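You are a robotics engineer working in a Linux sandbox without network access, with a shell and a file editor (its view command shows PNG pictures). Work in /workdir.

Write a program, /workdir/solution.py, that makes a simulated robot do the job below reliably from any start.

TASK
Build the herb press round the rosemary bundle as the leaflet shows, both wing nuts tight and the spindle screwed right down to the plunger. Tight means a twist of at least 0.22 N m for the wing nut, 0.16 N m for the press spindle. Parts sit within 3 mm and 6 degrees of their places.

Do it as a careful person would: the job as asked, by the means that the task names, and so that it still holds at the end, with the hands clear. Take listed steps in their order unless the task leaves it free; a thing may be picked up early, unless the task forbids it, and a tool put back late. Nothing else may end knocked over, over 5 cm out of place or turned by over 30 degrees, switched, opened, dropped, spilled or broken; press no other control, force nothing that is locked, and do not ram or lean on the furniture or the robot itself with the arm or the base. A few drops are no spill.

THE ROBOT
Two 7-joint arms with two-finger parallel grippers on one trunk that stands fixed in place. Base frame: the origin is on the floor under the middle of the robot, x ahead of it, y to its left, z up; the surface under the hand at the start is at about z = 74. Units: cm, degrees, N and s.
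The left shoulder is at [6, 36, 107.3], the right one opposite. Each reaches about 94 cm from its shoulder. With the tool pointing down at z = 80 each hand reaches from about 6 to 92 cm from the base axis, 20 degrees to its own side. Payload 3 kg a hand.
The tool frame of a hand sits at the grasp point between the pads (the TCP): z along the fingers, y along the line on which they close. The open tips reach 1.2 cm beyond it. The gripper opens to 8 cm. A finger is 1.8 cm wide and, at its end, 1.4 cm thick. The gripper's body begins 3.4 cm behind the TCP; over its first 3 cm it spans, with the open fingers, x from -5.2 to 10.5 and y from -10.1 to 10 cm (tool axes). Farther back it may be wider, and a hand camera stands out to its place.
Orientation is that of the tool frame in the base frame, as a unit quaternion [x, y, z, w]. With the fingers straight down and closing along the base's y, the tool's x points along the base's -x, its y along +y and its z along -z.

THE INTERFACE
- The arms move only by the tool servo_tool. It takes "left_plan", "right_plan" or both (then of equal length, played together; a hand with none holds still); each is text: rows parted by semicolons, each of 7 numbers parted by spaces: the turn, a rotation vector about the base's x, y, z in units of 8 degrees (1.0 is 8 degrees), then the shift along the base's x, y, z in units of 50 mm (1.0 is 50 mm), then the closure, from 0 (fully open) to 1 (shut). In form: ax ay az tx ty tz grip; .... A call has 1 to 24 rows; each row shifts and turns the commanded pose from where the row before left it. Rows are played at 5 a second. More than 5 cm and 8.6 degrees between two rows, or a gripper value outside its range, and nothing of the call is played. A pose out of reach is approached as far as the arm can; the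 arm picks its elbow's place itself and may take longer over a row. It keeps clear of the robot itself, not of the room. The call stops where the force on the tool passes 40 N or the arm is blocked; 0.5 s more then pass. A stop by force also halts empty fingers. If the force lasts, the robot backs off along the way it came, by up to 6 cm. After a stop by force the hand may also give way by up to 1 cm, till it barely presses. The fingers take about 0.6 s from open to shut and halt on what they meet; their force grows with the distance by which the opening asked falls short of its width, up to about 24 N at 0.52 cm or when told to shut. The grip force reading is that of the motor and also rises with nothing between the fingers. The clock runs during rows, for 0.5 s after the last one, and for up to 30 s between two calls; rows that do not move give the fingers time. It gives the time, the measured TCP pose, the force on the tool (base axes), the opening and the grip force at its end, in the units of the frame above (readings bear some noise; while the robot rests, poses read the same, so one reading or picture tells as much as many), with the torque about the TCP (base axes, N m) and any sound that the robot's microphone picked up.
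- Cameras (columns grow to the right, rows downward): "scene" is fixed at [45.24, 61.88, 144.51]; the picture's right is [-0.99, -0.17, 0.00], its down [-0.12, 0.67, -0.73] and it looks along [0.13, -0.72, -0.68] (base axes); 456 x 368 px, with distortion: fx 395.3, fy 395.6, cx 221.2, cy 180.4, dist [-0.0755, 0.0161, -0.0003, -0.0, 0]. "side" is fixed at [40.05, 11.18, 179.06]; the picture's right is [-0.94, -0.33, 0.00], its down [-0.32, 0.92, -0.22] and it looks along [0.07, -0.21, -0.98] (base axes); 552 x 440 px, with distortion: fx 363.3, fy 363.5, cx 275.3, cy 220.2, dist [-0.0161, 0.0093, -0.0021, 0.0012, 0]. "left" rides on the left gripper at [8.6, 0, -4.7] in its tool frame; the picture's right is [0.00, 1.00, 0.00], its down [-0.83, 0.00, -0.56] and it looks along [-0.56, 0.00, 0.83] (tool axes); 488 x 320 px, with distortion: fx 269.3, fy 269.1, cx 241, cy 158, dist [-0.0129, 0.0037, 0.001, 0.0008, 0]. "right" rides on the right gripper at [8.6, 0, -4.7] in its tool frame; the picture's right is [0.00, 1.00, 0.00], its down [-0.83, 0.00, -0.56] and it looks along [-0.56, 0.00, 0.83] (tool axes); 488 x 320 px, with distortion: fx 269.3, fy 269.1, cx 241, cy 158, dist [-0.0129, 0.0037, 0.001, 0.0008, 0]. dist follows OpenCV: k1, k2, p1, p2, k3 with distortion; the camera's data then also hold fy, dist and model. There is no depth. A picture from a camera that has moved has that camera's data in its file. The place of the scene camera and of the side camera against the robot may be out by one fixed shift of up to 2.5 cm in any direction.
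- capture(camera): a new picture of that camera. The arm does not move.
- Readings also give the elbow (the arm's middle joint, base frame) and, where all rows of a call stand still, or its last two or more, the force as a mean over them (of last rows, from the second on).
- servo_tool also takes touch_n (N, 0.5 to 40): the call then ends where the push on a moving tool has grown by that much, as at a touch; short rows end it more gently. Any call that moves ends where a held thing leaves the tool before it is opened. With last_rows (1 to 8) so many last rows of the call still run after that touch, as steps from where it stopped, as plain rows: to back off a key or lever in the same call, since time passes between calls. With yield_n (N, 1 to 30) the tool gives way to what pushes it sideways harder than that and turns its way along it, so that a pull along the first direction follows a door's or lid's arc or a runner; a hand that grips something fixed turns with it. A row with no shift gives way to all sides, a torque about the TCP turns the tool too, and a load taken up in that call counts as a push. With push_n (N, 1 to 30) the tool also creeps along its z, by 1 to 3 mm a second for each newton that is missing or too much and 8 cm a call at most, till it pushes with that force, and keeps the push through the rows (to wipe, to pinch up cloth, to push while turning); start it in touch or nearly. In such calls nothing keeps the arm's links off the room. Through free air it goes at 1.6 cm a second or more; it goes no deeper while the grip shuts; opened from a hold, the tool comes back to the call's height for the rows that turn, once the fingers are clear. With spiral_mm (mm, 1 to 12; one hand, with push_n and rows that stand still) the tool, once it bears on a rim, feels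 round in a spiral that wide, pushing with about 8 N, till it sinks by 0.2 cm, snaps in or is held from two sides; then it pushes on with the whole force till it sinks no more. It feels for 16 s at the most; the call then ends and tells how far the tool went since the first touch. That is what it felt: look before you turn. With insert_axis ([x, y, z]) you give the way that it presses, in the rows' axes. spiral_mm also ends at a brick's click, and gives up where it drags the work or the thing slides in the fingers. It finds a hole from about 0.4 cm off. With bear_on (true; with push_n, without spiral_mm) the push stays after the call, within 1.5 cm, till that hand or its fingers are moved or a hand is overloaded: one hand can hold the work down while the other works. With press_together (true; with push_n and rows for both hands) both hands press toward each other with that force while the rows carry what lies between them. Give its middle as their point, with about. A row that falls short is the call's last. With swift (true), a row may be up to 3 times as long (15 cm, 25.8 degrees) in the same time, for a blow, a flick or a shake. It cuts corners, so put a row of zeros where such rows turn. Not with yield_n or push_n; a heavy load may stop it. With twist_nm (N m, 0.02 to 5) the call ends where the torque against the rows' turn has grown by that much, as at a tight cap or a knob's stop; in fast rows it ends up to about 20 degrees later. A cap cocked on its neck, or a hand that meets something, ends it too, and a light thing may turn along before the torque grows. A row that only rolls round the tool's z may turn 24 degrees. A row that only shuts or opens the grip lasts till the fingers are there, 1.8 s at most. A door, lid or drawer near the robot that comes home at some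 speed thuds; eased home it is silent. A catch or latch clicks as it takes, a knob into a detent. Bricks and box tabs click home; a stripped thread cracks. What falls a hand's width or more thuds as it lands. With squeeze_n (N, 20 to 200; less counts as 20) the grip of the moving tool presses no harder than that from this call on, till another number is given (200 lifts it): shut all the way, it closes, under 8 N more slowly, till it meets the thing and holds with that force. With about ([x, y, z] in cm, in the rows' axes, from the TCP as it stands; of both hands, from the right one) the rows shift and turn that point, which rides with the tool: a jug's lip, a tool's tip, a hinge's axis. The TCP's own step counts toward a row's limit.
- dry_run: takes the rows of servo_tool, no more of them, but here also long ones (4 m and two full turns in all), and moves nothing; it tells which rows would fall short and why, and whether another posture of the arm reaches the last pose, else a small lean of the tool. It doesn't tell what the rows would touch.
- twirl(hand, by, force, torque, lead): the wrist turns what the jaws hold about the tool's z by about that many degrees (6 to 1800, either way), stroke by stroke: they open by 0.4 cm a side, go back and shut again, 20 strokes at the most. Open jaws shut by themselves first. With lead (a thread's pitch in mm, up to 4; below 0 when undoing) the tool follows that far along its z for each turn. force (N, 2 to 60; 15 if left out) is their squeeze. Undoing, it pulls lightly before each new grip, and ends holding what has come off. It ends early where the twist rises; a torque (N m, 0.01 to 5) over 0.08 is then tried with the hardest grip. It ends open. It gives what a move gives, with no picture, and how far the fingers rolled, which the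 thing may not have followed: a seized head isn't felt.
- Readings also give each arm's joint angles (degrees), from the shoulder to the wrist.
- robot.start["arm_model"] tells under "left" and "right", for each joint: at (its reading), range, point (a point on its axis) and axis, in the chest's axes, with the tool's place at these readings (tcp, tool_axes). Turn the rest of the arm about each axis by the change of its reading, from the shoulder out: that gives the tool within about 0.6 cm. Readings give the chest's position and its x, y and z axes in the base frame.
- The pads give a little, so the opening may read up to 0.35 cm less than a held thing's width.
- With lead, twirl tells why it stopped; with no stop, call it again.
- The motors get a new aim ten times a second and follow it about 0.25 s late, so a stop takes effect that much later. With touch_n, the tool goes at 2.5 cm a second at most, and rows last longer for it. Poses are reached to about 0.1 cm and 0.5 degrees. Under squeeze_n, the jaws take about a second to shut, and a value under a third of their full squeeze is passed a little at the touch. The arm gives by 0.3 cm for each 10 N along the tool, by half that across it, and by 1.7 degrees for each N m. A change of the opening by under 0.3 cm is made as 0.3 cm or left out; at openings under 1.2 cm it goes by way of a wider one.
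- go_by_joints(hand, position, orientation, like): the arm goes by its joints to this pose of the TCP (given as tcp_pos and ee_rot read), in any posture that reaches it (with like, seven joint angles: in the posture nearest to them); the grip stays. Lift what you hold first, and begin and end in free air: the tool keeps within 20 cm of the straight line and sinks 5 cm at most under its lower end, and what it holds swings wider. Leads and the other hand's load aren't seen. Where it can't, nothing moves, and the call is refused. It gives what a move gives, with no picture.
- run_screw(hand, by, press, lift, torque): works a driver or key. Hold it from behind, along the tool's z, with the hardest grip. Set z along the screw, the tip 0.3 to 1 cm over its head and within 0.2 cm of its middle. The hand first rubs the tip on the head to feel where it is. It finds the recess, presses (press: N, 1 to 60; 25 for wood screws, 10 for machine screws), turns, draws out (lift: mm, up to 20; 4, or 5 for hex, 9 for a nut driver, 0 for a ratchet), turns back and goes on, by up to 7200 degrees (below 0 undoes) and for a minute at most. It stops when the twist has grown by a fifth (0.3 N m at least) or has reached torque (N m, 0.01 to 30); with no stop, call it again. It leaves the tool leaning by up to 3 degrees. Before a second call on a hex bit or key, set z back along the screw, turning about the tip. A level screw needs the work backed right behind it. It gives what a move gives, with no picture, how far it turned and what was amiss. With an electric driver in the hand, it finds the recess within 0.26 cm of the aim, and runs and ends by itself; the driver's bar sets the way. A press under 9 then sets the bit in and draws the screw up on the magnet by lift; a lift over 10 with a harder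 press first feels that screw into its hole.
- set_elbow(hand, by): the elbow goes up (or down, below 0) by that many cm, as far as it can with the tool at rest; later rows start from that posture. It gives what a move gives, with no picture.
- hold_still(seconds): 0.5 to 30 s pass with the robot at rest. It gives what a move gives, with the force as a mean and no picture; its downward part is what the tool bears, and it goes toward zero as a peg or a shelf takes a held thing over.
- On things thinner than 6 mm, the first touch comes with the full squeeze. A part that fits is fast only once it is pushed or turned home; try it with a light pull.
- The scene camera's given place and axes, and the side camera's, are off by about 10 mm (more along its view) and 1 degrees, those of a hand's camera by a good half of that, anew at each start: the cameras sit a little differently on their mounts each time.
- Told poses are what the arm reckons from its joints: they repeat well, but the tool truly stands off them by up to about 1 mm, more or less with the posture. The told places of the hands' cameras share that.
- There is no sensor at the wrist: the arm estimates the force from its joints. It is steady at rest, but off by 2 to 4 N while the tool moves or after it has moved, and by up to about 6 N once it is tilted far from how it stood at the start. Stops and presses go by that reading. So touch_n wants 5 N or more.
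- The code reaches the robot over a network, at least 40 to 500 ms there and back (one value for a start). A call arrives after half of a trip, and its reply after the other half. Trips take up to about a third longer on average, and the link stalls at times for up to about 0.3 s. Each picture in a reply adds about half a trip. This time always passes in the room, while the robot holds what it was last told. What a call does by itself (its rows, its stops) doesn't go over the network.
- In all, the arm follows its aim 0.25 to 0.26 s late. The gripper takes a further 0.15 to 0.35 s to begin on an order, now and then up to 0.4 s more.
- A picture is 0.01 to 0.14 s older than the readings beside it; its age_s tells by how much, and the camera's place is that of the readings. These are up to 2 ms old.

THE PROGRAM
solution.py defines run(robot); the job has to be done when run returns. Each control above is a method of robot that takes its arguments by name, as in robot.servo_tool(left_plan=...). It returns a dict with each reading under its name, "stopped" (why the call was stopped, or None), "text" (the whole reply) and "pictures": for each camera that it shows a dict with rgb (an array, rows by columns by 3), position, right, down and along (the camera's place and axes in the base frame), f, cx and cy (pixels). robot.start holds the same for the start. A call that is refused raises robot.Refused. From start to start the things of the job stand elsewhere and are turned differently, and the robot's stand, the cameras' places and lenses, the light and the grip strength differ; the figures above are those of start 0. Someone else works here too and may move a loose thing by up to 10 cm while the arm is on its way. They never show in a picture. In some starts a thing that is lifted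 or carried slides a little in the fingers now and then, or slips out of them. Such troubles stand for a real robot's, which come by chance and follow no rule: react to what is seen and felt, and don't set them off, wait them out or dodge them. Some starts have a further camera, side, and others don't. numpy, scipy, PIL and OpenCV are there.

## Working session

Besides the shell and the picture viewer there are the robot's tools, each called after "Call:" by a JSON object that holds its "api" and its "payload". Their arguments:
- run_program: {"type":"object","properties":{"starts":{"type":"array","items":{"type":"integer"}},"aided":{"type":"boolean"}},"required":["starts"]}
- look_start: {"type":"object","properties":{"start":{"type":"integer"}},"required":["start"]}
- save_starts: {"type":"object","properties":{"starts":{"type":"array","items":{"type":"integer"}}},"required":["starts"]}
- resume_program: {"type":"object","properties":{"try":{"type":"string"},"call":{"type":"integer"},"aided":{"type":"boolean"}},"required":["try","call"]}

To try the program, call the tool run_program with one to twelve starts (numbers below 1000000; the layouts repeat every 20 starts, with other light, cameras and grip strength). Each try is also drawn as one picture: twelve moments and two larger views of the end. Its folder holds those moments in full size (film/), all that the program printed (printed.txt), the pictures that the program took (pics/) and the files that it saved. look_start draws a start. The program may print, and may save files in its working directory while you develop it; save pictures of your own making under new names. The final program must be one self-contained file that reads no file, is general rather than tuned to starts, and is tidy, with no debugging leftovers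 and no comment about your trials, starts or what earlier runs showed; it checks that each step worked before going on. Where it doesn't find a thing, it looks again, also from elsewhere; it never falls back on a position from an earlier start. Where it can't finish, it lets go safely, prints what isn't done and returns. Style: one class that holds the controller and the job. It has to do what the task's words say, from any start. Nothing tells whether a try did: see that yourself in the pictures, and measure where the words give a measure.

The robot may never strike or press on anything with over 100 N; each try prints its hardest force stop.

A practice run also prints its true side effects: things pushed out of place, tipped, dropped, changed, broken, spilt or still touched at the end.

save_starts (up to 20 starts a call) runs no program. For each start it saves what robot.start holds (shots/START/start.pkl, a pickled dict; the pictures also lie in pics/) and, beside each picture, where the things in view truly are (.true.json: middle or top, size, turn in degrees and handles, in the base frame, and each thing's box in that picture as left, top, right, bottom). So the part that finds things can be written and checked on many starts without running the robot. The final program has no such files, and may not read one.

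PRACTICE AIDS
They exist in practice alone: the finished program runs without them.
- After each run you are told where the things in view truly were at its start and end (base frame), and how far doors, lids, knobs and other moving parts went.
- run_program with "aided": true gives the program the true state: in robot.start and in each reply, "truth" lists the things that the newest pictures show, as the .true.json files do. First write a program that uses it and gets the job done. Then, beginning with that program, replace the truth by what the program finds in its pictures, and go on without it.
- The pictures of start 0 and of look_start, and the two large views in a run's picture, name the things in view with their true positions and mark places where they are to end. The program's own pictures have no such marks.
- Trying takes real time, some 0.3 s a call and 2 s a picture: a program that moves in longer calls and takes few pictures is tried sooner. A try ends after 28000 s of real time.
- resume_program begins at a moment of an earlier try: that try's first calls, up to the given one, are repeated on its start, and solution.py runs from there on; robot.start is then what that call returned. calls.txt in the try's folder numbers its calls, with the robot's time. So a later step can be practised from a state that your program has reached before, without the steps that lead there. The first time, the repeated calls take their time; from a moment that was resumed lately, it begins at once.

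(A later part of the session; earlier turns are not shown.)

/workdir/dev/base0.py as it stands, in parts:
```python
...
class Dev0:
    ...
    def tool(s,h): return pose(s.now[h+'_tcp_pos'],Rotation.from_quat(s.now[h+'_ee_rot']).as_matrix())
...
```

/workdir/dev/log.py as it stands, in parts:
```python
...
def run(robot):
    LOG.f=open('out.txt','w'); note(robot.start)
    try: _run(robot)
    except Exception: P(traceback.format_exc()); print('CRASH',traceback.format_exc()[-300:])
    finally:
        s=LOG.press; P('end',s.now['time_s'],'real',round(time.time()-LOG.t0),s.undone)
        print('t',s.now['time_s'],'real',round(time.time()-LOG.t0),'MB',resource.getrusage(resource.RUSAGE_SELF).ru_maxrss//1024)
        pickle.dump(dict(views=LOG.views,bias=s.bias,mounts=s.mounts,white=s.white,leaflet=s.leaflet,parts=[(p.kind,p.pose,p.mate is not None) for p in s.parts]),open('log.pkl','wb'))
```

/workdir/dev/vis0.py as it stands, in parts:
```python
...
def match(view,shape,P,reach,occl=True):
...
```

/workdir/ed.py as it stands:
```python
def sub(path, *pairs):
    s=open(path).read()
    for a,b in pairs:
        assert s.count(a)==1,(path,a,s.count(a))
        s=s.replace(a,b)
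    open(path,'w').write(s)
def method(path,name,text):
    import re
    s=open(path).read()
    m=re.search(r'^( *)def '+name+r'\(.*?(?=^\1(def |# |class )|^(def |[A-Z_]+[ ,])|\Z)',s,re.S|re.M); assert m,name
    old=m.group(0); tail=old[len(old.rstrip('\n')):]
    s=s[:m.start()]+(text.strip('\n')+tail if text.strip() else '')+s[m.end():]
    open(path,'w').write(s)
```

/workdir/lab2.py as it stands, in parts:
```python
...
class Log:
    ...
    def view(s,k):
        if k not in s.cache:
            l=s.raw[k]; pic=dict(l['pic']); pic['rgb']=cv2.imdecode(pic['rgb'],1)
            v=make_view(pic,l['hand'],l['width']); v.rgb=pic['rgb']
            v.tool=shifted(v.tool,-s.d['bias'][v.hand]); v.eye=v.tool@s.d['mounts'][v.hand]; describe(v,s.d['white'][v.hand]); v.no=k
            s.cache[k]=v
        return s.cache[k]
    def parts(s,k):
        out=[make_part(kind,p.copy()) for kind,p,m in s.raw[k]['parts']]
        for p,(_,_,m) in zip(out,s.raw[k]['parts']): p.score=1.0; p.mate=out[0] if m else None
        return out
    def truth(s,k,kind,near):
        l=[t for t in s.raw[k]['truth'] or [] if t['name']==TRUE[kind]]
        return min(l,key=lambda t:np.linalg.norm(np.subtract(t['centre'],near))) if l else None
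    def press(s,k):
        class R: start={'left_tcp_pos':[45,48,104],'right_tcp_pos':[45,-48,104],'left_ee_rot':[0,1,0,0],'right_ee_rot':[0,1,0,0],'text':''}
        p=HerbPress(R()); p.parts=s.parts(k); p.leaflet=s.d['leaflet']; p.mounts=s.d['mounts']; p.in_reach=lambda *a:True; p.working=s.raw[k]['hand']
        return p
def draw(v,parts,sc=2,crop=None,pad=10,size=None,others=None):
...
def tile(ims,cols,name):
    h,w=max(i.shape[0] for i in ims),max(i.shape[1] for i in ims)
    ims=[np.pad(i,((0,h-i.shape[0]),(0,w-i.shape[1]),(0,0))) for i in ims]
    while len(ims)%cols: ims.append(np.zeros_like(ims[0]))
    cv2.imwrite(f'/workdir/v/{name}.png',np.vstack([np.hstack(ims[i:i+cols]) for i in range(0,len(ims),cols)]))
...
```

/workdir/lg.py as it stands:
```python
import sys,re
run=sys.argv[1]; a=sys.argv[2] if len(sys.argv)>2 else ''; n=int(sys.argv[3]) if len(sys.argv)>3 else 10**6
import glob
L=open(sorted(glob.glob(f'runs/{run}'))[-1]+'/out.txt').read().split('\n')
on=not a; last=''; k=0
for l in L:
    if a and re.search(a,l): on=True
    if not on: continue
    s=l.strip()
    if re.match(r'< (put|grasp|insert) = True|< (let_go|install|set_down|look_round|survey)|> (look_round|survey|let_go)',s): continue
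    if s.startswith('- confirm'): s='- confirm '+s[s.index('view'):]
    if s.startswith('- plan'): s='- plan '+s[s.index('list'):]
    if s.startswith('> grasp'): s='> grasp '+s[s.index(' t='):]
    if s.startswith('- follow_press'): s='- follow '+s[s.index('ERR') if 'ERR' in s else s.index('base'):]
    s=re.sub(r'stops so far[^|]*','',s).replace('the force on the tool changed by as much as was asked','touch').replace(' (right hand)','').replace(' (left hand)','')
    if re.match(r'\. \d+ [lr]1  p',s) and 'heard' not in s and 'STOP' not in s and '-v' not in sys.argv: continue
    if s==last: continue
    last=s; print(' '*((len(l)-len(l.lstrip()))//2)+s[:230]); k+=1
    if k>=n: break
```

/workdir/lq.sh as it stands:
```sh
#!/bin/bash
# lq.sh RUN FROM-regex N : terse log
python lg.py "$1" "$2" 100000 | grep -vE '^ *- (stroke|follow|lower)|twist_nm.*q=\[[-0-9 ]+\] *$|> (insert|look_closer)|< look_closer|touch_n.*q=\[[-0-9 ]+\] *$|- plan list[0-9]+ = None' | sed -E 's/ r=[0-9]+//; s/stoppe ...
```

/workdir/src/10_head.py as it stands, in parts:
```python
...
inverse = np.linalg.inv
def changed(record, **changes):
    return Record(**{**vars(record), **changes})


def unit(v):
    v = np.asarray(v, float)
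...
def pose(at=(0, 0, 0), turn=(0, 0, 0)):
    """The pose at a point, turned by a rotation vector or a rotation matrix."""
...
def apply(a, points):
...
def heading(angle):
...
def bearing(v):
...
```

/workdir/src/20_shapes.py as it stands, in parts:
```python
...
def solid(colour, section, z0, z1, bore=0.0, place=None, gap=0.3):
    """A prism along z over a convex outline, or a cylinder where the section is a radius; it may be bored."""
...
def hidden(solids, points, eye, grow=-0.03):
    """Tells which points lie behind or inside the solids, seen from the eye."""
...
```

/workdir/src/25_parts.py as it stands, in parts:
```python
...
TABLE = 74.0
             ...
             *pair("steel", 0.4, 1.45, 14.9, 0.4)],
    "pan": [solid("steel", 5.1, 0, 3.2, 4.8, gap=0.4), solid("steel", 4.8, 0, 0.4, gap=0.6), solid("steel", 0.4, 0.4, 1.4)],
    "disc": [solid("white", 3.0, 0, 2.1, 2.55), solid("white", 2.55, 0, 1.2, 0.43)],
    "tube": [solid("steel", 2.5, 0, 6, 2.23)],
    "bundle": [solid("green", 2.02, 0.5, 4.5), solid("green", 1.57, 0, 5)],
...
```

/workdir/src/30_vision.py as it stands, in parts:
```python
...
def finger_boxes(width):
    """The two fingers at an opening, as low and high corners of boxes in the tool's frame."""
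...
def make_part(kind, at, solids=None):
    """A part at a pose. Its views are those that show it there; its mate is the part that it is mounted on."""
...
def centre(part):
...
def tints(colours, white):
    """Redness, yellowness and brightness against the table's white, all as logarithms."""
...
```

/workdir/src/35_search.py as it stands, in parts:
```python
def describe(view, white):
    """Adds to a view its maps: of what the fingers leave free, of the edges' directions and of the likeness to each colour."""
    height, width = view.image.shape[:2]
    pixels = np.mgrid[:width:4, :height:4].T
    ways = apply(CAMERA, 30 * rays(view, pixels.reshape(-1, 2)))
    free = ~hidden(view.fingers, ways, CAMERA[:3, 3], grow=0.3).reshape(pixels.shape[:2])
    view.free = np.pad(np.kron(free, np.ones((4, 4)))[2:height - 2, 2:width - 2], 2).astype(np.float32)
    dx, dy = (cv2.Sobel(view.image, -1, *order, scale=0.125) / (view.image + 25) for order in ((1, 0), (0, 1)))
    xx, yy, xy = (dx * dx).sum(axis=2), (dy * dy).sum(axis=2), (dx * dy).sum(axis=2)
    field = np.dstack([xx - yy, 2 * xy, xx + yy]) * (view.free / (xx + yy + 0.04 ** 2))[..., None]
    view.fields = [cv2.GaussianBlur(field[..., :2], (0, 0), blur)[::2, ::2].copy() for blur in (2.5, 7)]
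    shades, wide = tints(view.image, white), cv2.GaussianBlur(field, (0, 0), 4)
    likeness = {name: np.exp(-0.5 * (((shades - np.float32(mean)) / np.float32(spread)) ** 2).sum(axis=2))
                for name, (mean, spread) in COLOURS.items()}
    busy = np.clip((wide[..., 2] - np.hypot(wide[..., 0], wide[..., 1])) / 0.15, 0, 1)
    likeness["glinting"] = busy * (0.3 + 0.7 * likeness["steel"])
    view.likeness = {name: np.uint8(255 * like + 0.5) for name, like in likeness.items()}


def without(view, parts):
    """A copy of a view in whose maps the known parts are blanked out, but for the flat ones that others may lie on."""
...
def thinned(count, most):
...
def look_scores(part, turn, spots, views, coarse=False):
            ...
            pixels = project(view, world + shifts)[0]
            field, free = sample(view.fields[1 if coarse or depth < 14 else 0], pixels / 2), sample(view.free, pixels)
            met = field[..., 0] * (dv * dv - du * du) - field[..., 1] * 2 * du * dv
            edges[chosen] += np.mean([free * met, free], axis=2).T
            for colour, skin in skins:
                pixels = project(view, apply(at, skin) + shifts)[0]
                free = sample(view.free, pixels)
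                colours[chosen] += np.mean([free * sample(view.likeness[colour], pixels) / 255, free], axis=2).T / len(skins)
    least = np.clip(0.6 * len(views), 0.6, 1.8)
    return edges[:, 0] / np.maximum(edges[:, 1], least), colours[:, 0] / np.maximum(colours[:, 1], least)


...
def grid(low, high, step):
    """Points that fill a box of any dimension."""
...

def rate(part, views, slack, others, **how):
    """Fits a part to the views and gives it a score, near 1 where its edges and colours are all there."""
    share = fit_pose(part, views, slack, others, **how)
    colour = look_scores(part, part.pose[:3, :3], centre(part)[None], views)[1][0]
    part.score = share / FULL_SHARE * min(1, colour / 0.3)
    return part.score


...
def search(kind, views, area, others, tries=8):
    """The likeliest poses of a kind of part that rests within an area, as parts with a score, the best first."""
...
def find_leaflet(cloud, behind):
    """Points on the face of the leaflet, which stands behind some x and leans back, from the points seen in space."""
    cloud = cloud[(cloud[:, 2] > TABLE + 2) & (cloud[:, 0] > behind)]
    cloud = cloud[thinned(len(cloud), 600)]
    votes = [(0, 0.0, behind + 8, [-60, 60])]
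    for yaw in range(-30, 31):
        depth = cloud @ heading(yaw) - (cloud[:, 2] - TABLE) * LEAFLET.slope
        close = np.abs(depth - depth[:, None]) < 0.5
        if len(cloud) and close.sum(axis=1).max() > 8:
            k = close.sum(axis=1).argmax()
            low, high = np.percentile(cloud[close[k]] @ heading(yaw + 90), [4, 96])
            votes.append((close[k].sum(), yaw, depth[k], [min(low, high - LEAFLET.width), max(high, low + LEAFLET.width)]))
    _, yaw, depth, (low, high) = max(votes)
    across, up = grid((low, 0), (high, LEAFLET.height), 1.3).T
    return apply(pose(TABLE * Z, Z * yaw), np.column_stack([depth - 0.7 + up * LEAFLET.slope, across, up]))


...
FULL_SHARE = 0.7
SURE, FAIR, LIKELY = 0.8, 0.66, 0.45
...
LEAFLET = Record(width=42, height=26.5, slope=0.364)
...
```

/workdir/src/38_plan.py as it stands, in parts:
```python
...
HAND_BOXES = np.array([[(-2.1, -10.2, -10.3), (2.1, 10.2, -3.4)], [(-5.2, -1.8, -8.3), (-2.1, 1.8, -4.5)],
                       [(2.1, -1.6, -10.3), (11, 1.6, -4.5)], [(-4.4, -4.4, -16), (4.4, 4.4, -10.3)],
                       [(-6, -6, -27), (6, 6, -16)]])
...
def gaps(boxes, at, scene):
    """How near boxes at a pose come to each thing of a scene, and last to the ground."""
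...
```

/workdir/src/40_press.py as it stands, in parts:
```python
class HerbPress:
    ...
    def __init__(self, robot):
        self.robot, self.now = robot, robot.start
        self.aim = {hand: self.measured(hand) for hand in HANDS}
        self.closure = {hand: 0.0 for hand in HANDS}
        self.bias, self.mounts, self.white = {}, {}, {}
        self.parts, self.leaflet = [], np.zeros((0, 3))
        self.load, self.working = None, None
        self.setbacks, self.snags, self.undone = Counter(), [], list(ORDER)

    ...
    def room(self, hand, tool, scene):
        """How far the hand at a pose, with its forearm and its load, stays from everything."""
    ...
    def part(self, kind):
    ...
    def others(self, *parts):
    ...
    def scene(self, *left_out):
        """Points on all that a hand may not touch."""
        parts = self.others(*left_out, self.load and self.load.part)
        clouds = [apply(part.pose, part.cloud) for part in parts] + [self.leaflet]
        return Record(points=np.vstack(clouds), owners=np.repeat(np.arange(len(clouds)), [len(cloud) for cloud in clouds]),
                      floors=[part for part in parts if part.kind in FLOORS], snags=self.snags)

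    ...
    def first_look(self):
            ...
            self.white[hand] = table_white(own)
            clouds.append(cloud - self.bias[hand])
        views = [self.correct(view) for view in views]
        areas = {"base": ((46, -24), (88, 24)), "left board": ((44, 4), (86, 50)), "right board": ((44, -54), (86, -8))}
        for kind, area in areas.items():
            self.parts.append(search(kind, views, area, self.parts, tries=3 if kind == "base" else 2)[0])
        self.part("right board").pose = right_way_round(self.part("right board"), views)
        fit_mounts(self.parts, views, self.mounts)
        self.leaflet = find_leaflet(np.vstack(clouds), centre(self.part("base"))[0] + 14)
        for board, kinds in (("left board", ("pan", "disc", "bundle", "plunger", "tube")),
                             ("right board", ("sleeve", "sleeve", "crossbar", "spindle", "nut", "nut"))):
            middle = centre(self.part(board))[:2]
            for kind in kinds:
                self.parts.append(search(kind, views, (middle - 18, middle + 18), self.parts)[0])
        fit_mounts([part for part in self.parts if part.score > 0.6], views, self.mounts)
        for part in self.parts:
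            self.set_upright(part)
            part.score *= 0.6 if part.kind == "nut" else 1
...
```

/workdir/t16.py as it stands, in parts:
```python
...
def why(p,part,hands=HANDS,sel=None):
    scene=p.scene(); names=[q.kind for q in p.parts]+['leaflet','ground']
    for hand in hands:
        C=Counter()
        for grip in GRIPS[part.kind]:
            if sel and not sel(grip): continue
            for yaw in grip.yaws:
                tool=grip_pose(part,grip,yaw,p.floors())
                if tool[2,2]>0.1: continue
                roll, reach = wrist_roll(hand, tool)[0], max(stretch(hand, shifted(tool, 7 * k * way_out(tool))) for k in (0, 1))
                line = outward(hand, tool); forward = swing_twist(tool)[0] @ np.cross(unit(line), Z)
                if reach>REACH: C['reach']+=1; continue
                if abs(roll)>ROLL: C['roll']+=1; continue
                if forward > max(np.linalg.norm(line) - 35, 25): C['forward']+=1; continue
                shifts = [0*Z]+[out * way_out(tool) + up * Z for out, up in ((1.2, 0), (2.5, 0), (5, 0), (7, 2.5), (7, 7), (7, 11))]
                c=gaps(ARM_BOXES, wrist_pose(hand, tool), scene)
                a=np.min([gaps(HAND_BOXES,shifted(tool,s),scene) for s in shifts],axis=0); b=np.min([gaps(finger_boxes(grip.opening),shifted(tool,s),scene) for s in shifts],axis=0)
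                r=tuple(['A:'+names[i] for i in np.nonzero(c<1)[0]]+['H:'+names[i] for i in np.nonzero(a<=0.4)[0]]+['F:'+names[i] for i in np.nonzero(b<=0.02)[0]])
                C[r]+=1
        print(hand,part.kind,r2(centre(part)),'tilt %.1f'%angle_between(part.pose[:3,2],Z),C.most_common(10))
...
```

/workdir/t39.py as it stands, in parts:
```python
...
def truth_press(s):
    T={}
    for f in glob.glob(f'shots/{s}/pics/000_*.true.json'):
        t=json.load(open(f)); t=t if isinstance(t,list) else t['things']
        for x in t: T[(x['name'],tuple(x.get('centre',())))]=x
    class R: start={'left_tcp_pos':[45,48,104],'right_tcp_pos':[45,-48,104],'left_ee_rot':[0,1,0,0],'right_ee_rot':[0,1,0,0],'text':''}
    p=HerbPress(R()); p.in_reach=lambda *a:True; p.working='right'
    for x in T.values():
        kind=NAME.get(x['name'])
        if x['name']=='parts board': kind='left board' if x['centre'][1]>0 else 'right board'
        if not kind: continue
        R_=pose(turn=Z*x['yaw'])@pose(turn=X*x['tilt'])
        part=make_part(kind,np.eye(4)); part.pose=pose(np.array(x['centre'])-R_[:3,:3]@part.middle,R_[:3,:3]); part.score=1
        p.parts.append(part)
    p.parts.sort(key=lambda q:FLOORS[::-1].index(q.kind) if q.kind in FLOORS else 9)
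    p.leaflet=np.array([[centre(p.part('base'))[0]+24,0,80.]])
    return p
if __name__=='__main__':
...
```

View /workdir/v/a.png

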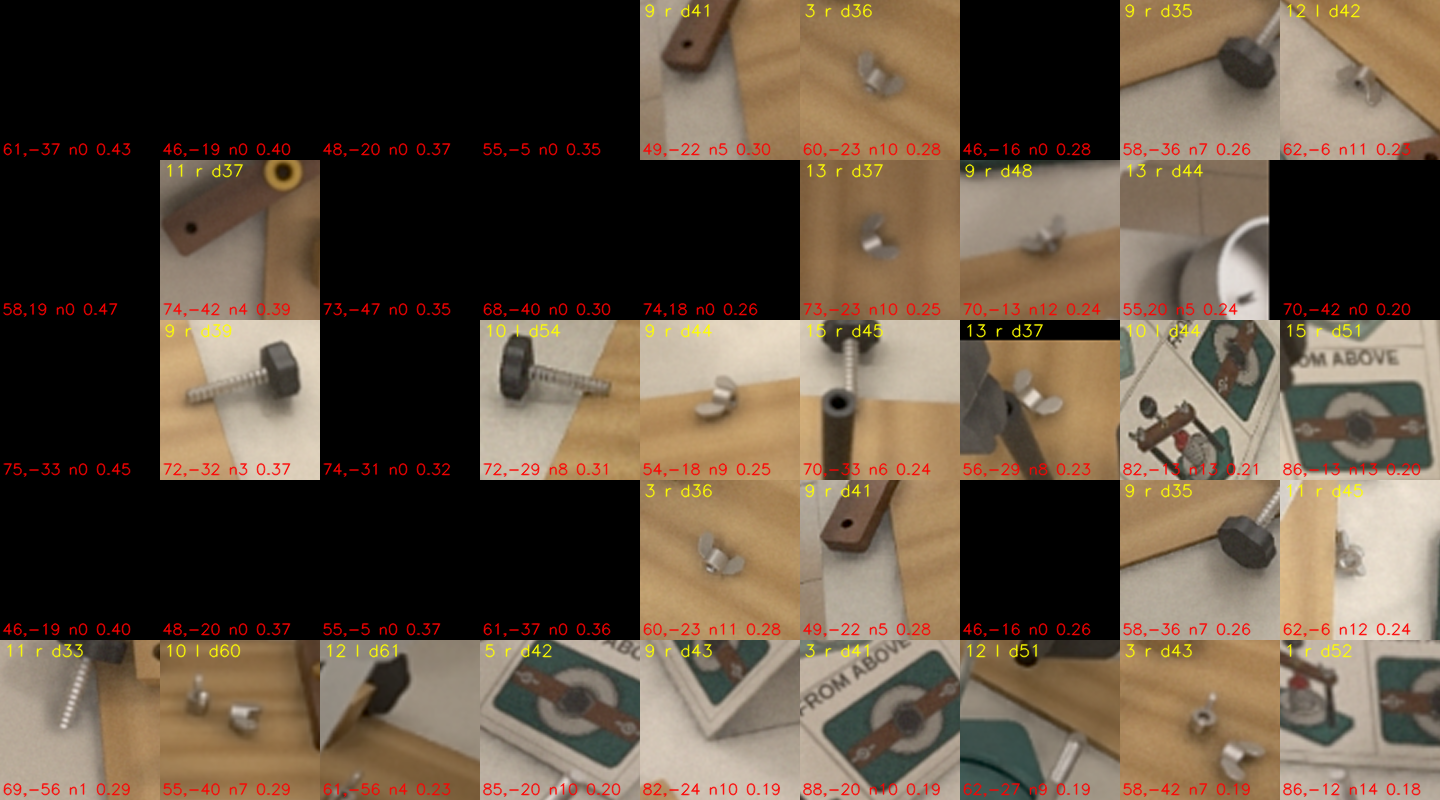

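```bash
cd /workdir && python - <<'E'
from ed import *
S='src/35_search.py'
sub(S,('''    busy = np.clip((wide[..., 2] - np.hypot(wide[..., 0], wide[..., 1])) / 0.15, 0, 1)
    likeness["glinting"] = busy * (0.3 + 0.7 * likeness["steel"])
''','''    busy = np.clip((wide[..., 2] - np.hypot(wide[..., 0], wide[..., 1])) / 0.15, 0, 1)
    background = tints(cv2.resize(cv2.medianBlur(np.uint8(view.image[::2, ::2]), 21), (width, height)), white)
    distinct = np.clip(np.linalg.norm((shades - background) / (0.09, 0.14, 0.22), axis=2) - 0.25, 0, 1)
    likeness["glinting"] = np.sqrt(busy * distinct) * (0.3 + 0.7 * likeness["steel"])
    likeness["mirroring"] = np.maximum(likeness["steel"], 0.25 + 0.35 * busy)
'''),
("    least = np.clip(0.6 * len(views), 0.6, 1.8)\n","    least = min(0.6 * len(views), 1.2 + 0.25 * len(views)) or 1\n"),
('''    """Fits a part to the views and gives it a score, near 1 where its edges and colours are all there."""
''','''    """Fits a part to the views and gives it a score, near 1 where its edges and colours are all there and it has room."""
'''),
('''    part.score = share / FULL_SHARE * min(1, colour / 0.3)
''','''    part.score = share / FULL_SHARE * min(1, colour / 0.3) * np.clip(1.2 - 4 * overlap(part, others), 0, 1)
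'''),
('''def rate(part,''','''def overlap(part, others):
    """The share of a part that lies within the table or within other things that are known to be there."""
    points = apply(part.pose, part.cloud[thinned(len(part.cloud), 150)])
    inside = points[:, 2] < TABLE - 0.3
    for other in others:
        if other.score > LIKELY and np.linalg.norm(centre(other) - centre(part)) < other.radius + part.radius:
            own = apply(inverse(other.pose), points)
            inside |= hidden(other.solids, own, own + 0.01 * Z, grow=-0.2)
    return inside.mean()


def rate(part,'''),
('''    """Points on the face of the leaflet, which stands behind some x and leans back, from the points seen in space."""''',
 '''    """The leaflet, a card that stands like a tent behind some x, from the points seen in space."""'''),
('''    across, up = grid((low, 0), (high, LEAFLET.height), 1.3).T
    return apply(pose(TABLE * Z, Z * yaw), np.column_stack([depth - 0.7 + up * LEAFLET.slope, across, up]))
''','''    section = LEAFLET.height * np.array([(0, 0), (2 * LEAFLET.slope, 0), (LEAFLET.slope, 1)])
    card = solid("white", section, -high, -low, place=pose(turn=X * 90), gap=1.0)
    return changed(make_part("leaflet", pose(TABLE * Z + (depth - 0.7) * heading(yaw), Z * yaw), [card]), score=1.0)
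'''))
sub('src/25_parts.py',('"tube": [solid("steel"','"tube": [solid("mirroring"'),('"pan": [solid("steel", 5.1','"pan": [solid("mirroring", 5.1'))
sub('src/40_press.py',("        self.parts, self.leaflet = [], np.zeros((0, 3))\n        self.load, self.working = None, None\n","        self.parts, self.load, self.working = [], None, None\n"),
("for part in parts] + [self.leaflet]","for part in parts]"),
("        self.leaflet = find_leaflet(np.vstack(clouds), centre(self.part(\"base\"))[0] + 14)\n","        leaflet = find_leaflet(np.vstack(clouds), centre(self.part(\"base\"))[0] + 14)\n"))
for f in ('src/35_search.py','src/38_plan.py'):
    s=open(f).read(); open(f,'w').write('\n\n'+s.lstrip('\n'))
E
for f in src/*.py; do echo "$f: $(head -c 20 $f | od -c | head -1 | cut -c9-50) ... $(tail -c 4 $f | od -c | head -1| cut -c9-)"; done
```

```text
src/10_head.py:   "   "   "   B   u   i   l   d   s        ...   )  \n  \n  \n
src/20_shapes.py:   d   e   f       l   o   o   p   _   s    ...   )  \n  \n  \n
src/25_parts.py:   d   e   f       w   i   n   g   (   t    ...   }  \n  \n  \n
src/30_vision.py:   C   A   M   E   R   A       =       f    ...   )  \n  \n  \n
src/35_search.py:  \n  \n   d   e   f       d   e   s   c    ...   ,  \n   }  \n
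src/38_plan.py:  \n  \n   S   I   D   E       =       {    ...   0   )   }  \n
src/40_press.py:  \n  \n   c   l   a   s   s       H   e    ...   .   "   )  \n
```

```bash
cd /workdir && cat > an.py <<'E'
import sys,re,glob
for pat in sys.argv[1:]:
  for d in sorted(glob.glob('runs/'+pat)):
    out=[]; cur=''; L=open(d+'/out.txt').read().split('\n'); prev=''
    for l in L:
        s=l.strip(); e=None
        if s.startswith('> install'): cur=s.split()[2]; out.append('\n  '+cur+' t'+re.search(r't=(\d+)',s).group(1)+' n'+re.search(r' n=(\d+)',s).group(1)+':'); continue
        if s.startswith('> bring'): out.append('\n  base:')
        if 'leant' in s: e='LEANT'+re.search(r'\. (\d+)',s).group(1)+'('+re.search(r'the (\w+ \w+) leant',s).group(1)+' '+re.search(r'(\d+) N',s[s.index('leant'):]).group(1)+')'
        elif 'blocked' in s: e='BLOCK'+s.split()[1]
        elif 'passed its limit' in s: e='FORCE'+s.split()[1]
        elif 'left the tool' in s: e='SLIP'+s.split()[1]
        elif 'heard' in s: e='heard:'+s.split('heard:')[1].split()[0]+s.split()[1]
        elif 'elbow' in s[:14]: e='el'
        elif 'out of reach' in s: e='short'+s.split()[1]
        elif s.startswith('< grasp = False'): e='g-'
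        elif s.startswith('< grasp = True'): e='g'
        elif s.startswith('< put = False'): e='p-'
        elif s.startswith('> put'): e='>'+(s.split()[3] if s.split()[3] not in('left','right') else 'block' if '4.3]' in s or '3.0]' in s else 'board')
        elif s.startswith('< insert = False'): e='i-'
        elif s.startswith('> find'): e='F'+('' if s.split()[2]==cur else '('+s.split()[2]+')')
        elif s.startswith('> survey'): e='WIDE'
        elif s.startswith('> set_down'): e='sd'
        elif s.startswith('- confirm') and '= False' in s: e='c-'
        elif s.startswith('- measure_load') and '= False' in s: e='m-'
        elif s.startswith('< screw_down'): e='screw'+('+' if '= True' in s else '-')
        elif s.startswith(('RuntimeError','end')) or re.match(r'\w+Error',s): e='\n  '+s[:90]
        if e: out.append(e)
    txt=' '.join(out[1:])
    txt=re.sub(r'\n  (\w+) t\d+ n\d+: g >\w+ (?=\n)','',txt); txt=re.sub(r'\n  base: (?=\n)','',txt)
    print(d[5:],txt)
E
python an.py '021_start20[0138]' '021_start21[04]'
```

```text
021_start200 
  base: g FORCE35 
  tube t183 n82: g >disc SLIP93 p- F g >disc SLIP111 p- F g >disc 
  nut t461 n236: F g SLIP250 F el FORCE265 g >board g >block g >base screw+ F 
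  nut t747 n374: F g >board g >block g >base screw+ F 
  spindle t1020 n510: c- g- F g >crossbar g screw+ F 
  end 1214.4 real 3643 []
021_start201 
  pan t35 n27: g >base i- el 
  tube t138 n76: F g >disc 
  bundle t177 n101: F g >tube 
  sleeve t246 n145: g >base el 
  nut t347 n206: F g- F el g >base screw+ F 
  nut t567 n318: F g >block g >base screw+ F 
  spindle t770 n424: F g >crossbar g screw+ F 
  end 962.5 real 3242 []
021_start203 
  base: el g 
  pan t111 n44: el g >base 
  disc t154 n65: g >pan i- i- i- i- p- sd >board g >pan 
  nut t564 n291: F g- F g m- sd >board el m- p- >board m- p- >board m- p- >board m- p- >board m- p- >board m- p- F g >board g- F g m- sd >board p- >board p- >board p- >board m- p- >board m- p- >board p- F g >board g >block el g >base screw+ F 
  nut t1072 n545: F g >board g- F el g sd >board c- F g >board g- F g >block g >base screw+ F 
  spindle t1606 n793: F g >crossbar g screw+ F 
  end 1800.3 real 4835 []
021_start208 
  pan t47 n27: el c- g- F el g >base i- 
  tube t231 n104: F g >disc i- 
  sleeve t413 n196: g >base SLIP207 p- F g >base 
  nut t557 n265: F g >block SLIP284 p- F F g SLIP317 F el g SLIP333 F g >base screw+ F 
  nut t913 n415: F g >block g >base screw+ F 
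  spindle t1156 n519: F g sd >board g >crossbar g screw+ F 
  end 1412.2 real 4130 []
021_start210 
  base: el g short37 el g el 
  bundle t219 n121: F g >tube 
  nut t378 n225: F g >board g >block el g >base screw+ F 
  nut t600 n349: F g >board g >block el g >base screw+ F 
  spindle t829 n474: c- g- F g >board g >crossbar g screw+ F 
  end 1025.5 real 3191 []
021_start214 
  base: el g el 
  bundle t198 n103: F g >tube 
  nut t375 n207: F el g >block el c- F c- g- F g >board g >block g >base screw+ F 
  nut t687 n373: F g >block i- p- F c- g- F g >block c- F F F g sd >board c- F g >board g- F g sd >board g >base screw+ F 
  spindle t1220 n646: F g sd >board c- F g >crossbar g screw+ F 
  end 1439.4 real 4057 []
```

```bash
cd /workdir && python lg.py 021_start203 'install disc' 34 | sed -E 's/ r=[0-9]+//; s/stopped in row [0-9]+: //; s/ x \[[^]]*\]//; s/ q=\[[^]]*\]//' | cut -c1-190
```

```text
> install disc [86.08 33.15 75.73] tilt 0.0 sc 1.09 ERR [0.08 0.05 -0.07] ttilt 0 yaw 8/88 on pan [0.0 0.0 0.4] t=154.0 n=65
 - plan list34 = way(l [86.1 33.1 76.9] lean 12 roll -123 str 68 glean 12 at [0.0 0.0 2.2] cost 0.7)
 > grasp  t=154.0 n=67
  - confirm view24 = True disc [86.06 33.17 75.81] tilt 0.0 sc 1.09 ERR [0.06 0.07 0.01] ttilt 0 yaw 7/88 rate 1.19
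  . 71 l10 {'touch_n': 9} p=[86.06, 33.22, 76.91] F=[1.7, -2.2, -0.2] M=0.12 w=7.95 g=0.0
  . 72 l1 {'squeeze_n': 200} p=[86.06, 33.23, 76.95] F=[1.7, -2.1, -0.5] M=0.09 w=5.88 g=26.9
 . 73 l6 {'touch_n': 15} p=[86.09, 33.22, 82.94] F=[0.5, -1.3, -0.7] M=-0.04 w=5.88 g=26.8
 - measure_load view25 = True disc [86.04 33.21 81.77] tilt 0.1 sc 1.09 ERR [0.04 0.11 -0.13] ttilt 0 yaw 6/88 held [-0.46 -0.00 2.15] ax [0.21 0.00 -0.98] 1.06 []
 > put on pan [0.0 0.0 0.4] t=171.8 n=74
  - measure_load view26 = True disc [67.64 0.25 80.71] tilt 0.1 sc 1.09 ERR [0.04 0.15 -0.09] ttilt 0 yaw 109/-170 held [-0.46 -0.00 2.15] ax [0.21 0.00 -0.98] 1.01 []
  - follow ERR [0.05 0.07 -0.05] ttilt 0 yaw 157/-23 fit 0.82
  > insert left [67.65 0.37 78.50] on pan [0.0 0.0 0.4] [0.00 0.00 0.00] t=180.2 n=78
   . 79 l5 {'touch_n': 8} p=[67.71, 0.32, 79.96] F=[-1.6, -0.4, -0.3] M=-0.01 w=5.88 g=26.7
    . 80 l11 {'touch_n': 6} p=[67.74, 0.43, 79.42] F=[0.8, -0.4, -0.5] M=0.13 w=5.88 g=27.4 STOP touch;
   - lower left 78.50 = None left 0.92
    . 81 l8 {'touch_n': 6} p=[67.72, 0.39, 79.38] F=[1.1, -0.3, -0.8] M=0.04 w=5.88 g=26.9 STOP touch;
   - lower left 78.50 = None left 0.88
  < insert = False
  - measure_load view27 = True disc [67.66 0.37 80.58] tilt 0.1 sc 1.09 ERR [0.06 0.07 -0.02] ttilt 0 yaw 110/-169 held [-0.46 -0.00 2.15] ax [0.21 0.00 -0.98] 0.99 []
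  - follow ERR [0.06 0.03 -0.05] ttilt 0 yaw 157/-23 fit 0.83
  - confirm view27 = True pan [67.65 0.34 77.20] tilt 0.0 sc 1.00 ERR [0.05 0.04 -0.00] ttilt 0 yaw 20/124 rate 1.27
  > insert left [67.65 0.34 78.50] on pan [0.0 0.0 0.4] [0.00 0.00 0.00 0.15 0.00 0.00 -0.15 -0.00 -0.00 0.00 0.15 0.00 -0.00 -0.15 -0.00] t=191.9 n=86
   . 87 l5 {'touch_n': 8} p=[67.69, 0.32, 79.97] F=[0.2, -1.2, -1.4] M=0.02 w=5.88 g=27.0
    . 88 l11 {'touch_n': 6} p=[67.69, 0.35, 79.42] F=[0.8, -0.4, -0.4] M=0.2 w=5.88 g=27.4 STOP touch;
   - lower left 78.50 = None left 0.92
    . 89 l8 {'touch_n': 6} p=[67.7, 0.35, 79.35] F=[-2.8, -0.1, -0.8] M=0.11 w=5.88 g=27.2 STOP touch;
   - lower left 78.50 = None left 0.85
   . 90 l2 {'touch_n': 8} p=[67.78, 0.29, 79.84] F=[-0.6, -2.0, -2.5] M=-0.16 w=5.88 g=26.8
    . 91 l11 {'touch_n': 6} p=[67.85, 0.34, 79.82] F=[0.2, -1.3, 0.3] M=0.01 w=5.88 g=27.2 STOP touch;
   - lower left 78.50 = None left 1.32
    . 92 l10 {'touch_n': 6} p=[67.88, 0.39, 79.62] F=[-1.3, 1.3, 0.3] M=-0.02 w=5.88 g=27.2 STOP touch;
   - lower left 78.50 = None left 1.12
   . 93 l2 {'touch_n': 8} p=[67.51, 0.3, 79.89] F=[-0.6, -3.1, -0.1] M=-0.07 w=5.88 g=26.9
    . 94 l11 {'touch_n': 6} p=[67.6, 0.38, 79.48] F=[-0.7, -0.2, 1.4] M=0.1 w=5.88 g=27.3 STOP touch;
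```

```bash
cd /workdir && python - <<'E'
from ed import *
sub('lab2.py',("p.parts=s.parts(k); p.leaflet=s.d['leaflet'];","p.parts=s.parts(k);"),
("        out=[make_part(kind,p.copy()) for kind,p,m in s.raw[k]['parts']]\n        for p,(_,_,m) in zip(out,s.raw[k]['parts']): p.score=1.0; p.mate=out[0] if m else None\n",
"""        out=[make_part(kind,p.copy()) if kind!='leaflet' else s.leaflet() for kind,p,m in s.raw[k]['parts']]
        for p,(_,_,m) in zip(out,s.raw[k]['parts']): p.score=1.0; p.mate=out[0] if m else None
        if out and all(p.kind!='leaflet' for p in out): out.append(s.leaflet())
"""),
("    def truth(s,k,kind,near):","""    def leaflet(s):
        c=s.d['leaflet']
        if isinstance(c,dict): return Record(**{**c,'solids':[Record(**x) for x in c['solids']]})
        f=c[c[:,2]<74.1]; a=unit(f[-1]-f[0]); yaw=bearing(a)-90; h=LEAFLET.height
        card=solid("white",h*np.array([(0,0),(2*LEAFLET.slope,0),(LEAFLET.slope,1)]),-np.linalg.norm(f[-1]-f[0]),0,place=pose(turn=X*90),gap=1.0)
        return changed(make_part("leaflet",pose(f[0],Z*yaw),[card]),score=1.0)
    def truth(s,k,kind,near):"""))
sub('dev/log.py',("leaflet=s.leaflet,","leaflet=[{**vars(p),'solids':[vars(x) for x in p.solids]} for p in s.parts if p.kind=='leaflet'][0],"))
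sub('t16.py',("+['leaflet','ground']","+['ground']"))
sub('t39.py',("    p.leaflet=np.array([[centre(p.part('base'))[0]+24,0,80.]])\n",""))
E
cat > t46.py <<'E'
from lab2 import *
L=Log('021_start203'); p=L.press(27); v=L.view(27); T=v.tool.copy(); T[:3,3]=[67.7,.35,79.35]
sc=p.scene(p.part('disc')); names=[q.kind for q in p.others(p.part('disc'))]+['ground']
print(T[:3,:3])
for nm,B in (('hand',HAND_BOXES),('fing',finger_boxes(5.88))):
    for i,b in enumerate(B):
        g=gaps(b[None],T,sc); print(nm,i,names[g.argmin()],round(g.min(),2))
b=p.part('base')
for x in(-7.8,7.8): print('rod top in tool',apply(inverse(T),apply(b.pose,[x,0,14.9])))
tile([draw(v,[],2)],1,'a')
E
python t46.py
```

```text
[[-0.33  0.94 -0.07]
 [ 0.92  0.34  0.2 ]
 [ 0.21  0.   -0.98]]
hand 0 base 0.69
hand 1 base 3.0
hand 2 base 3.0
hand 3 base 0.89
hand 4 base 3.0
fing 0 pan 0.39
fing 1 pan 0.3
fing 2 pan 1.02
fing 3 pan 1.04
fing 4 pan 2.27
fing 5 pan 2.29
rod top in tool [ -3.18   5.69 -10.43]
rod top in tool [ 7.22 -5.73 -8.24]
```

```bash
cd /workdir && ./lq.sh 021_start203 'install nut' 30 200 | sed -E 's/ q=\[[^]]*\]//'
```

```text
> install nut [72.85 -22.93 75.56] tilt 89.6 sc 0.48 ERR [0.05 -0.03 -0.04] ttilt 90 yaw -156/-155 on base [-7.8 0.0 14.8] t=564.5 n=291
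 > find nut [72.85 -22.93 75.56] tilt 89.6 sc 0.48 ERR [0.05 -0.03 -0.04] ttilt 90 yaw -156/-155 t=564.5 n=291
 < find = None nut [72.79 -22.96 75.55] tilt 89.6 sc 1.00 ERR [-0.01 -0.06 -0.05] ttilt 90 yaw -156/-155
 - plan list44 = way(r [72.7 -22.7 76.3] lean 20 roll -135 str 59 glean 70 at [0.0 0.0 1.4] cost 3.5)
 > grasp  t=580.8 n=300
  - confirm view63 = True nut [72.80 -22.95 75.54] tilt 90.1 sc 1.00 ERR [0.00 -0.05 -0.06] ttilt 90 yaw -156/-155 rate 0.92
  . 305 r1 {'squeeze_n': 200} p=[72.63, -22.67, 76.21] F=[0.4, -0.7, 0.0] M=-0.03 w=0.0 g=20.9
 < grasp = False
 > find nut [72.80 -22.95 75.54] tilt 90.1 sc 0.00 ERR [-1.70 5.15 -0.06] ttilt 90 yaw -156/-79 t=600.2 n=307
 < find = None nut [74.43 -28.10 75.57] tilt 87.9 sc 1.00 ERR [-0.07 0.00 -0.03] ttilt 90 yaw 102/-79
 - plan list31 = way(r [74.5 -28.1 76.2] lean 2 roll 69 str 60 glean 90 at [0.0 0.0 1.2] cost 5.8)
 > grasp  t=643.0 n=326
  - confirm view73 = True nut [74.46 -28.09 75.53] tilt 88.0 sc 1.00 ERR [-0.04 0.01 -0.07] ttilt 90 yaw 102/-79 rate 0.98
  . 331 r1 {'squeeze_n': 200} p=[74.47, -28.05, 76.28] F=[-0.1, -0.6, 3.9] M=-0.15 w=1.45 g=27.1
 - measure_load view74 = False nut [74.22 -28.15 81.58] tilt 88.1 sc 1.00 ERR [-0.48 -0.35 0.08] ttilt 92 yaw 102/-68 held [-0.42 1.15 0.62] ax [0.34 -0.94 -0.00] 0.55 [0.55]
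 > set_down t=663.0 n=333
  > put on right board [0.0 0.5 0.8] t=663.0 n=333
   . 335 elbow right [33.4, -36.41, 125.0] t=666.9 ['right hand out of reach, approached as far as the arm can: row 1']
   - measure_load view75 = True nut [74.18 -26.50 78.47] tilt 82.8 sc 1.00 ERR [0.48 0.20 -0.03] ttilt 93 yaw -108/97 held [-0.76 0.96 0.75] ax [0.60 -0.79 -0.10] 0.54 [0.15]
   - measure_load view76 = False nut [74.15 -26.53 78.45] tilt 87.8 sc 1.00 ERR [0.45 0.27 0.05] ttilt 100 yaw -93/112 held [-0.76 0.96 0.75] ax [0.60 -0.79 -0.10] 0.56 [0.56]
  < put = False
  > put on right board [0.0 -2.0 0.8] t=678.2 n=341
   - measure_load view77 = False nut [71.50 -26.33 78.48] tilt 88.0 sc 1.00 ERR [0.30 0.37 0.08] ttilt 100 yaw -78/128 held [-0.76 0.96 0.75] ax [0.60 -0.79 -0.10] 0.48 [0.46]
  < put = False
  > put on right board [-2.5 0.5 0.8] t=681.9 n=344
   - measure_load view78 = False nut [74.12 -23.92 78.47] tilt 87.9 sc 1.00 ERR [0.42 0.28 0.07] ttilt 100 yaw -93/113 held [-0.76 0.96 0.75] ax [0.60 -0.79 -0.10] 0.55 [0.46]
  < put = False
  > put on right board [0.0 0.5 0.8] t=685.8 n=347
   - measure_load view79 = False nut [73.94 -26.42 78.46] tilt 87.9 sc 1.00 ERR [0.34 0.38 0.06] ttilt 100 yaw -78/128 held [-0.76 0.96 0.75] ax [0.60 -0.79 -0.10] 0.51 [0.42]
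  < put = False
```

```bash
cd /workdir && f() { sed -E 's/ r=[0-9]+//; s/stopped in row [0-9]+: //; s/ x \[[^]]*\]//; s/\(the readings are from after the stop\).*//' | cut -c1-${1:-190}; }; grep -B7 -A1 '\. 35 ' runs/021_start200/out.txt | f | tail -7; echo; grep -B4 -A2 '\. 265 ' runs/021_start200/out.txt | f 230; echo; python lg.py 021_start201 'put on base \[0.0 0.0 1.6' 12 | f; python lg.py 021_start208 'put on base \[0.0 0.0 1.6' 9 | f; python lg.py 021_start208 'put on disc' 9 | f
```

```text
    - confirm base [67.09 -14.54 81.45] tilt 0.0 sc 1.04 ERR [-0.01 -0.04 -0.05] ttilt 0 yaw 77/77 view16 = True base [67.09 -14.54 81.45] tilt 0.0 sc 1.04 ERR [-0.01 -0.04 -0.05] ttilt 0 ya
    . 32 r1  p=[61.7, -13.22, 81.4] F=[-1.8, -1.0, 0.0] M=0.01 w=2.0 g=0.1 q=[31 114 -31 37 -34]  
    . 33 r9 {'touch_n': 9} p=[61.72, -13.24, 76.88] F=[-0.7, -0.5, 1.0] M=0.02 w=2.0 g=0.0 q=[27 112 -34 33 -32]  
    . 34 r1 {'squeeze_n': 200} p=[61.81, -13.31, 76.92] F=[1.3, -0.6, 1.2] M=0.12 w=0.7 g=34.2 q=[27 112 -34 33 -32]  
  < grasp = True 
  . 35 r7  p=[61.07, -11.14, 76.81] F=[-2.8, 0.1, 0.7] M=-0.33 w=0.77 g=34.0 q=[27 112 -33 34 -28] STOP stops so far: 1, the hardest at 40 N | stopped in row 7 (right hand): the force on the
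  . 36 r1  p=[61.15, -11.29, 76.85] F=[-1.4, -1.3, 1.0] M=0.02 w=1.98 g=0.1 q=[27 112 -33 34 -29]  stops so far: 1, the hardest at 40 N

  > grasp nut [62.41 -43.71 75.56] tilt 88.8 sc 1.00 ERR [0.01 -0.11 -0.04] ttilt 90 yaw 0/1 way(r [62.4 -44.0 76.0] lean 1 roll 53 str 49 glean 90 at [0.0 0.0 1.4] cost 3.8) t=507.6 n=260
    - confirm nut [62.41 -43.69 75.58] tilt 89.2 sc 1.00 ERR [0.01 -0.09 -0.02] ttilt 90 yaw 0/1 view71 = True nut [62.41 -43.69 75.58] tilt 89.2 sc 1.00 ERR [0.01 -0.09 -0.02] ttilt 90 yaw 0/1 rate 1.05
    . 263 r1  p=[62.36, -43.94, 80.53] F=[-1.4, -0.6, 1.7] M=-0.02 w=5.61 g=0.1 q=[18 122 -20 30 -85]  stops so far: 1, the hardest at 40 N
    . 264 r9 {'touch_n': 9} p=[62.35, -43.98, 76.0] F=[-1.3, -0.6, 2.1] M=0.01 w=5.61 g=0.1 q=[15 120 -22 26 -83]  stops so far: 1, the hardest at 40 N
    . 265 r1 {'squeeze_n': 200} p=[62.36, -43.98, 75.99] F=[-0.4, -0.6, 1.3] M=0.02 w=3.74 g=34.6 q=[15 120 -22 26 -83] STOP stops so far: 2, the hardest at 40 N | stopped in row 1 (right hand): the force on the tool passed its li
  < grasp = True 
  . 266 r5 {'touch_n': 15} p=[62.35, -43.97, 82.01] F=[-0.7, -0.7, 0.3] M=-0.05 w=3.74 g=34.4 q=[19 122 -19 32 -86]  stops so far: 2, the hardest at 40 N

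 > put on base [0.0 0.0 1.6] t=82.5 n=38
  - measure_load view18 = True pan [58.64 -4.38 80.21] tilt 0.5 sc 0.83 ERR [-0.06 0.02 -0.09] ttilt 1 yaw -109/87 held [0.00 -4.95 2.20] ax [-0.00 0.00 -1.00] 1.12 []
  - follow ERR [0.08 0.07 -0.05] ttilt 0 yaw 26/26 fit 0.71
  > insert left [60.99 -8.66 77.80] on base [0.0 0.0 1.6] [0.00 0.00 0.00] t=89.7 n=42
   . 43 l5 {'touch_n': 8} p=[61.04, -8.63, 78.97] F=[0.7, -0.3, -1.7] M=-0.23 w=0.3 g=38.2 q=[41 84 -45 54 -92]
    . 44 l9 {'touch_n': 6} p=[61.01, -8.7, 78.11] F=[0.6, 2.6, -0.1] M=-0.03 w=0.3 g=38.0 q=[40 83 -45 53 -92] STOP touch;
   - lower left 77.80 = None left 0.31
    . 45 l4 {'touch_n': 6} p=[60.98, -8.69, 78.07] F=[0.0, 2.7, 0.1] M=0.0 w=0.3 g=37.7 q=[40 83 -45 53 -92] STOP touch;
   - lower left 77.80 = None left 0.27
  < insert = False
  . 48 elbow left [29.5, 19.09, 122.42] q=[34 48 6 87 -7 46 -111] t=98.0 ['left hand out of reach, approached as far as the arm can: row 1']
  - measure_load view19 = True pan [58.82 -4.31 80.26] tilt 0.2 sc 0.83 ERR [-0.08 -0.01 -0.04] ttilt 1 yaw -109/87 held [0.00 -4.95 2.20] ax [-0.00 0.00 -1.00] 1.10 []
 > put on base [0.0 0.0 1.6] t=151.9 n=61
  - measure_load view28 = True pan [62.92 -7.62 80.19] tilt 0.3 sc 1.00 ERR [0.02 -0.22 -0.01] ttilt 0 yaw -8/150 held [-0.14 -4.97 2.28] ax [0.00 -0.00 -1.00] 1.13 []
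  - follow ERR [0.14 -0.27 -0.05] ttilt 0 yaw 142/143 fit 0.43
  > insert left [66.06 -3.52 77.88] on base [0.0 0.0 1.6] [0.00 0.00 0.00] t=160.1 n=65
   . 66 l5 {'touch_n': 8} p=[66.07, -3.55, 78.95] F=[0.3, -0.9, -1.6] M=0.05 w=0.26 g=23.6 q=[12 82 -14 47 2]
    . 67 l9 {'touch_n': 6} p=[66.06, -3.53, 78.25] F=[-0.9, -0.3, -2.3] M=-0.04 w=0.26 g=24.3 q=[12 82 -14 46 1] STOP touch;
   - lower left 77.88 = None left 0.37
    . 68 l4 {'touch_n': 6} p=[66.06, -3.51, 78.22] F=[-1.6, -1.0, -0.3] M=-0.1 w=0.26 g=24.2 q=[12 83 -14 45 1] STOP touch;
   - lower left 77.88 = None left 0.34
 > put on disc [0.0 0.0 1.2] t=263.6 n=119
  - measure_load view40 = True tube [63.01 -7.64 83.53] tilt 0.2 sc 1.00 ERR [-0.09 -0.14 -0.07] ttilt 0 yaw -36/58 held [0.00 0.00 4.60] ax [0.00 -0.00 -1.00] 0.90 []
  - follow ERR [0.05 -0.32 -0.05] ttilt 0 yaw 143/143 fit 0.38
  > insert left [62.95 -7.52 81.80] on disc [0.0 0.0 1.2] [0.00 0.00 0.00] t=272.0 n=123
   . 124 l5 {'touch_n': 8} p=[63.02, -7.54, 83.32] F=[-0.4, -2.7, 0.7] M=-0.04 w=4.99 g=23.6 q=[27 84 -26 52 -30]
    . 125 l11 {'touch_n': 6} p=[62.98, -7.52, 82.53] F=[-0.2, -0.3, 1.1] M=-0.02 w=4.99 g=24.7 q=[26 84 -26 51 -30] STOP touch;
   - lower left 81.80 = None left 0.73
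    . 126 l6 {'touch_n': 6} p=[62.96, -7.51, 82.51] F=[0.0, -0.2, 0.4] M=-0.05 w=4.99 g=23.9 q=[26 84 -26 51 -30] STOP touch;
   - lower left 81.80 = None left 0.71
```

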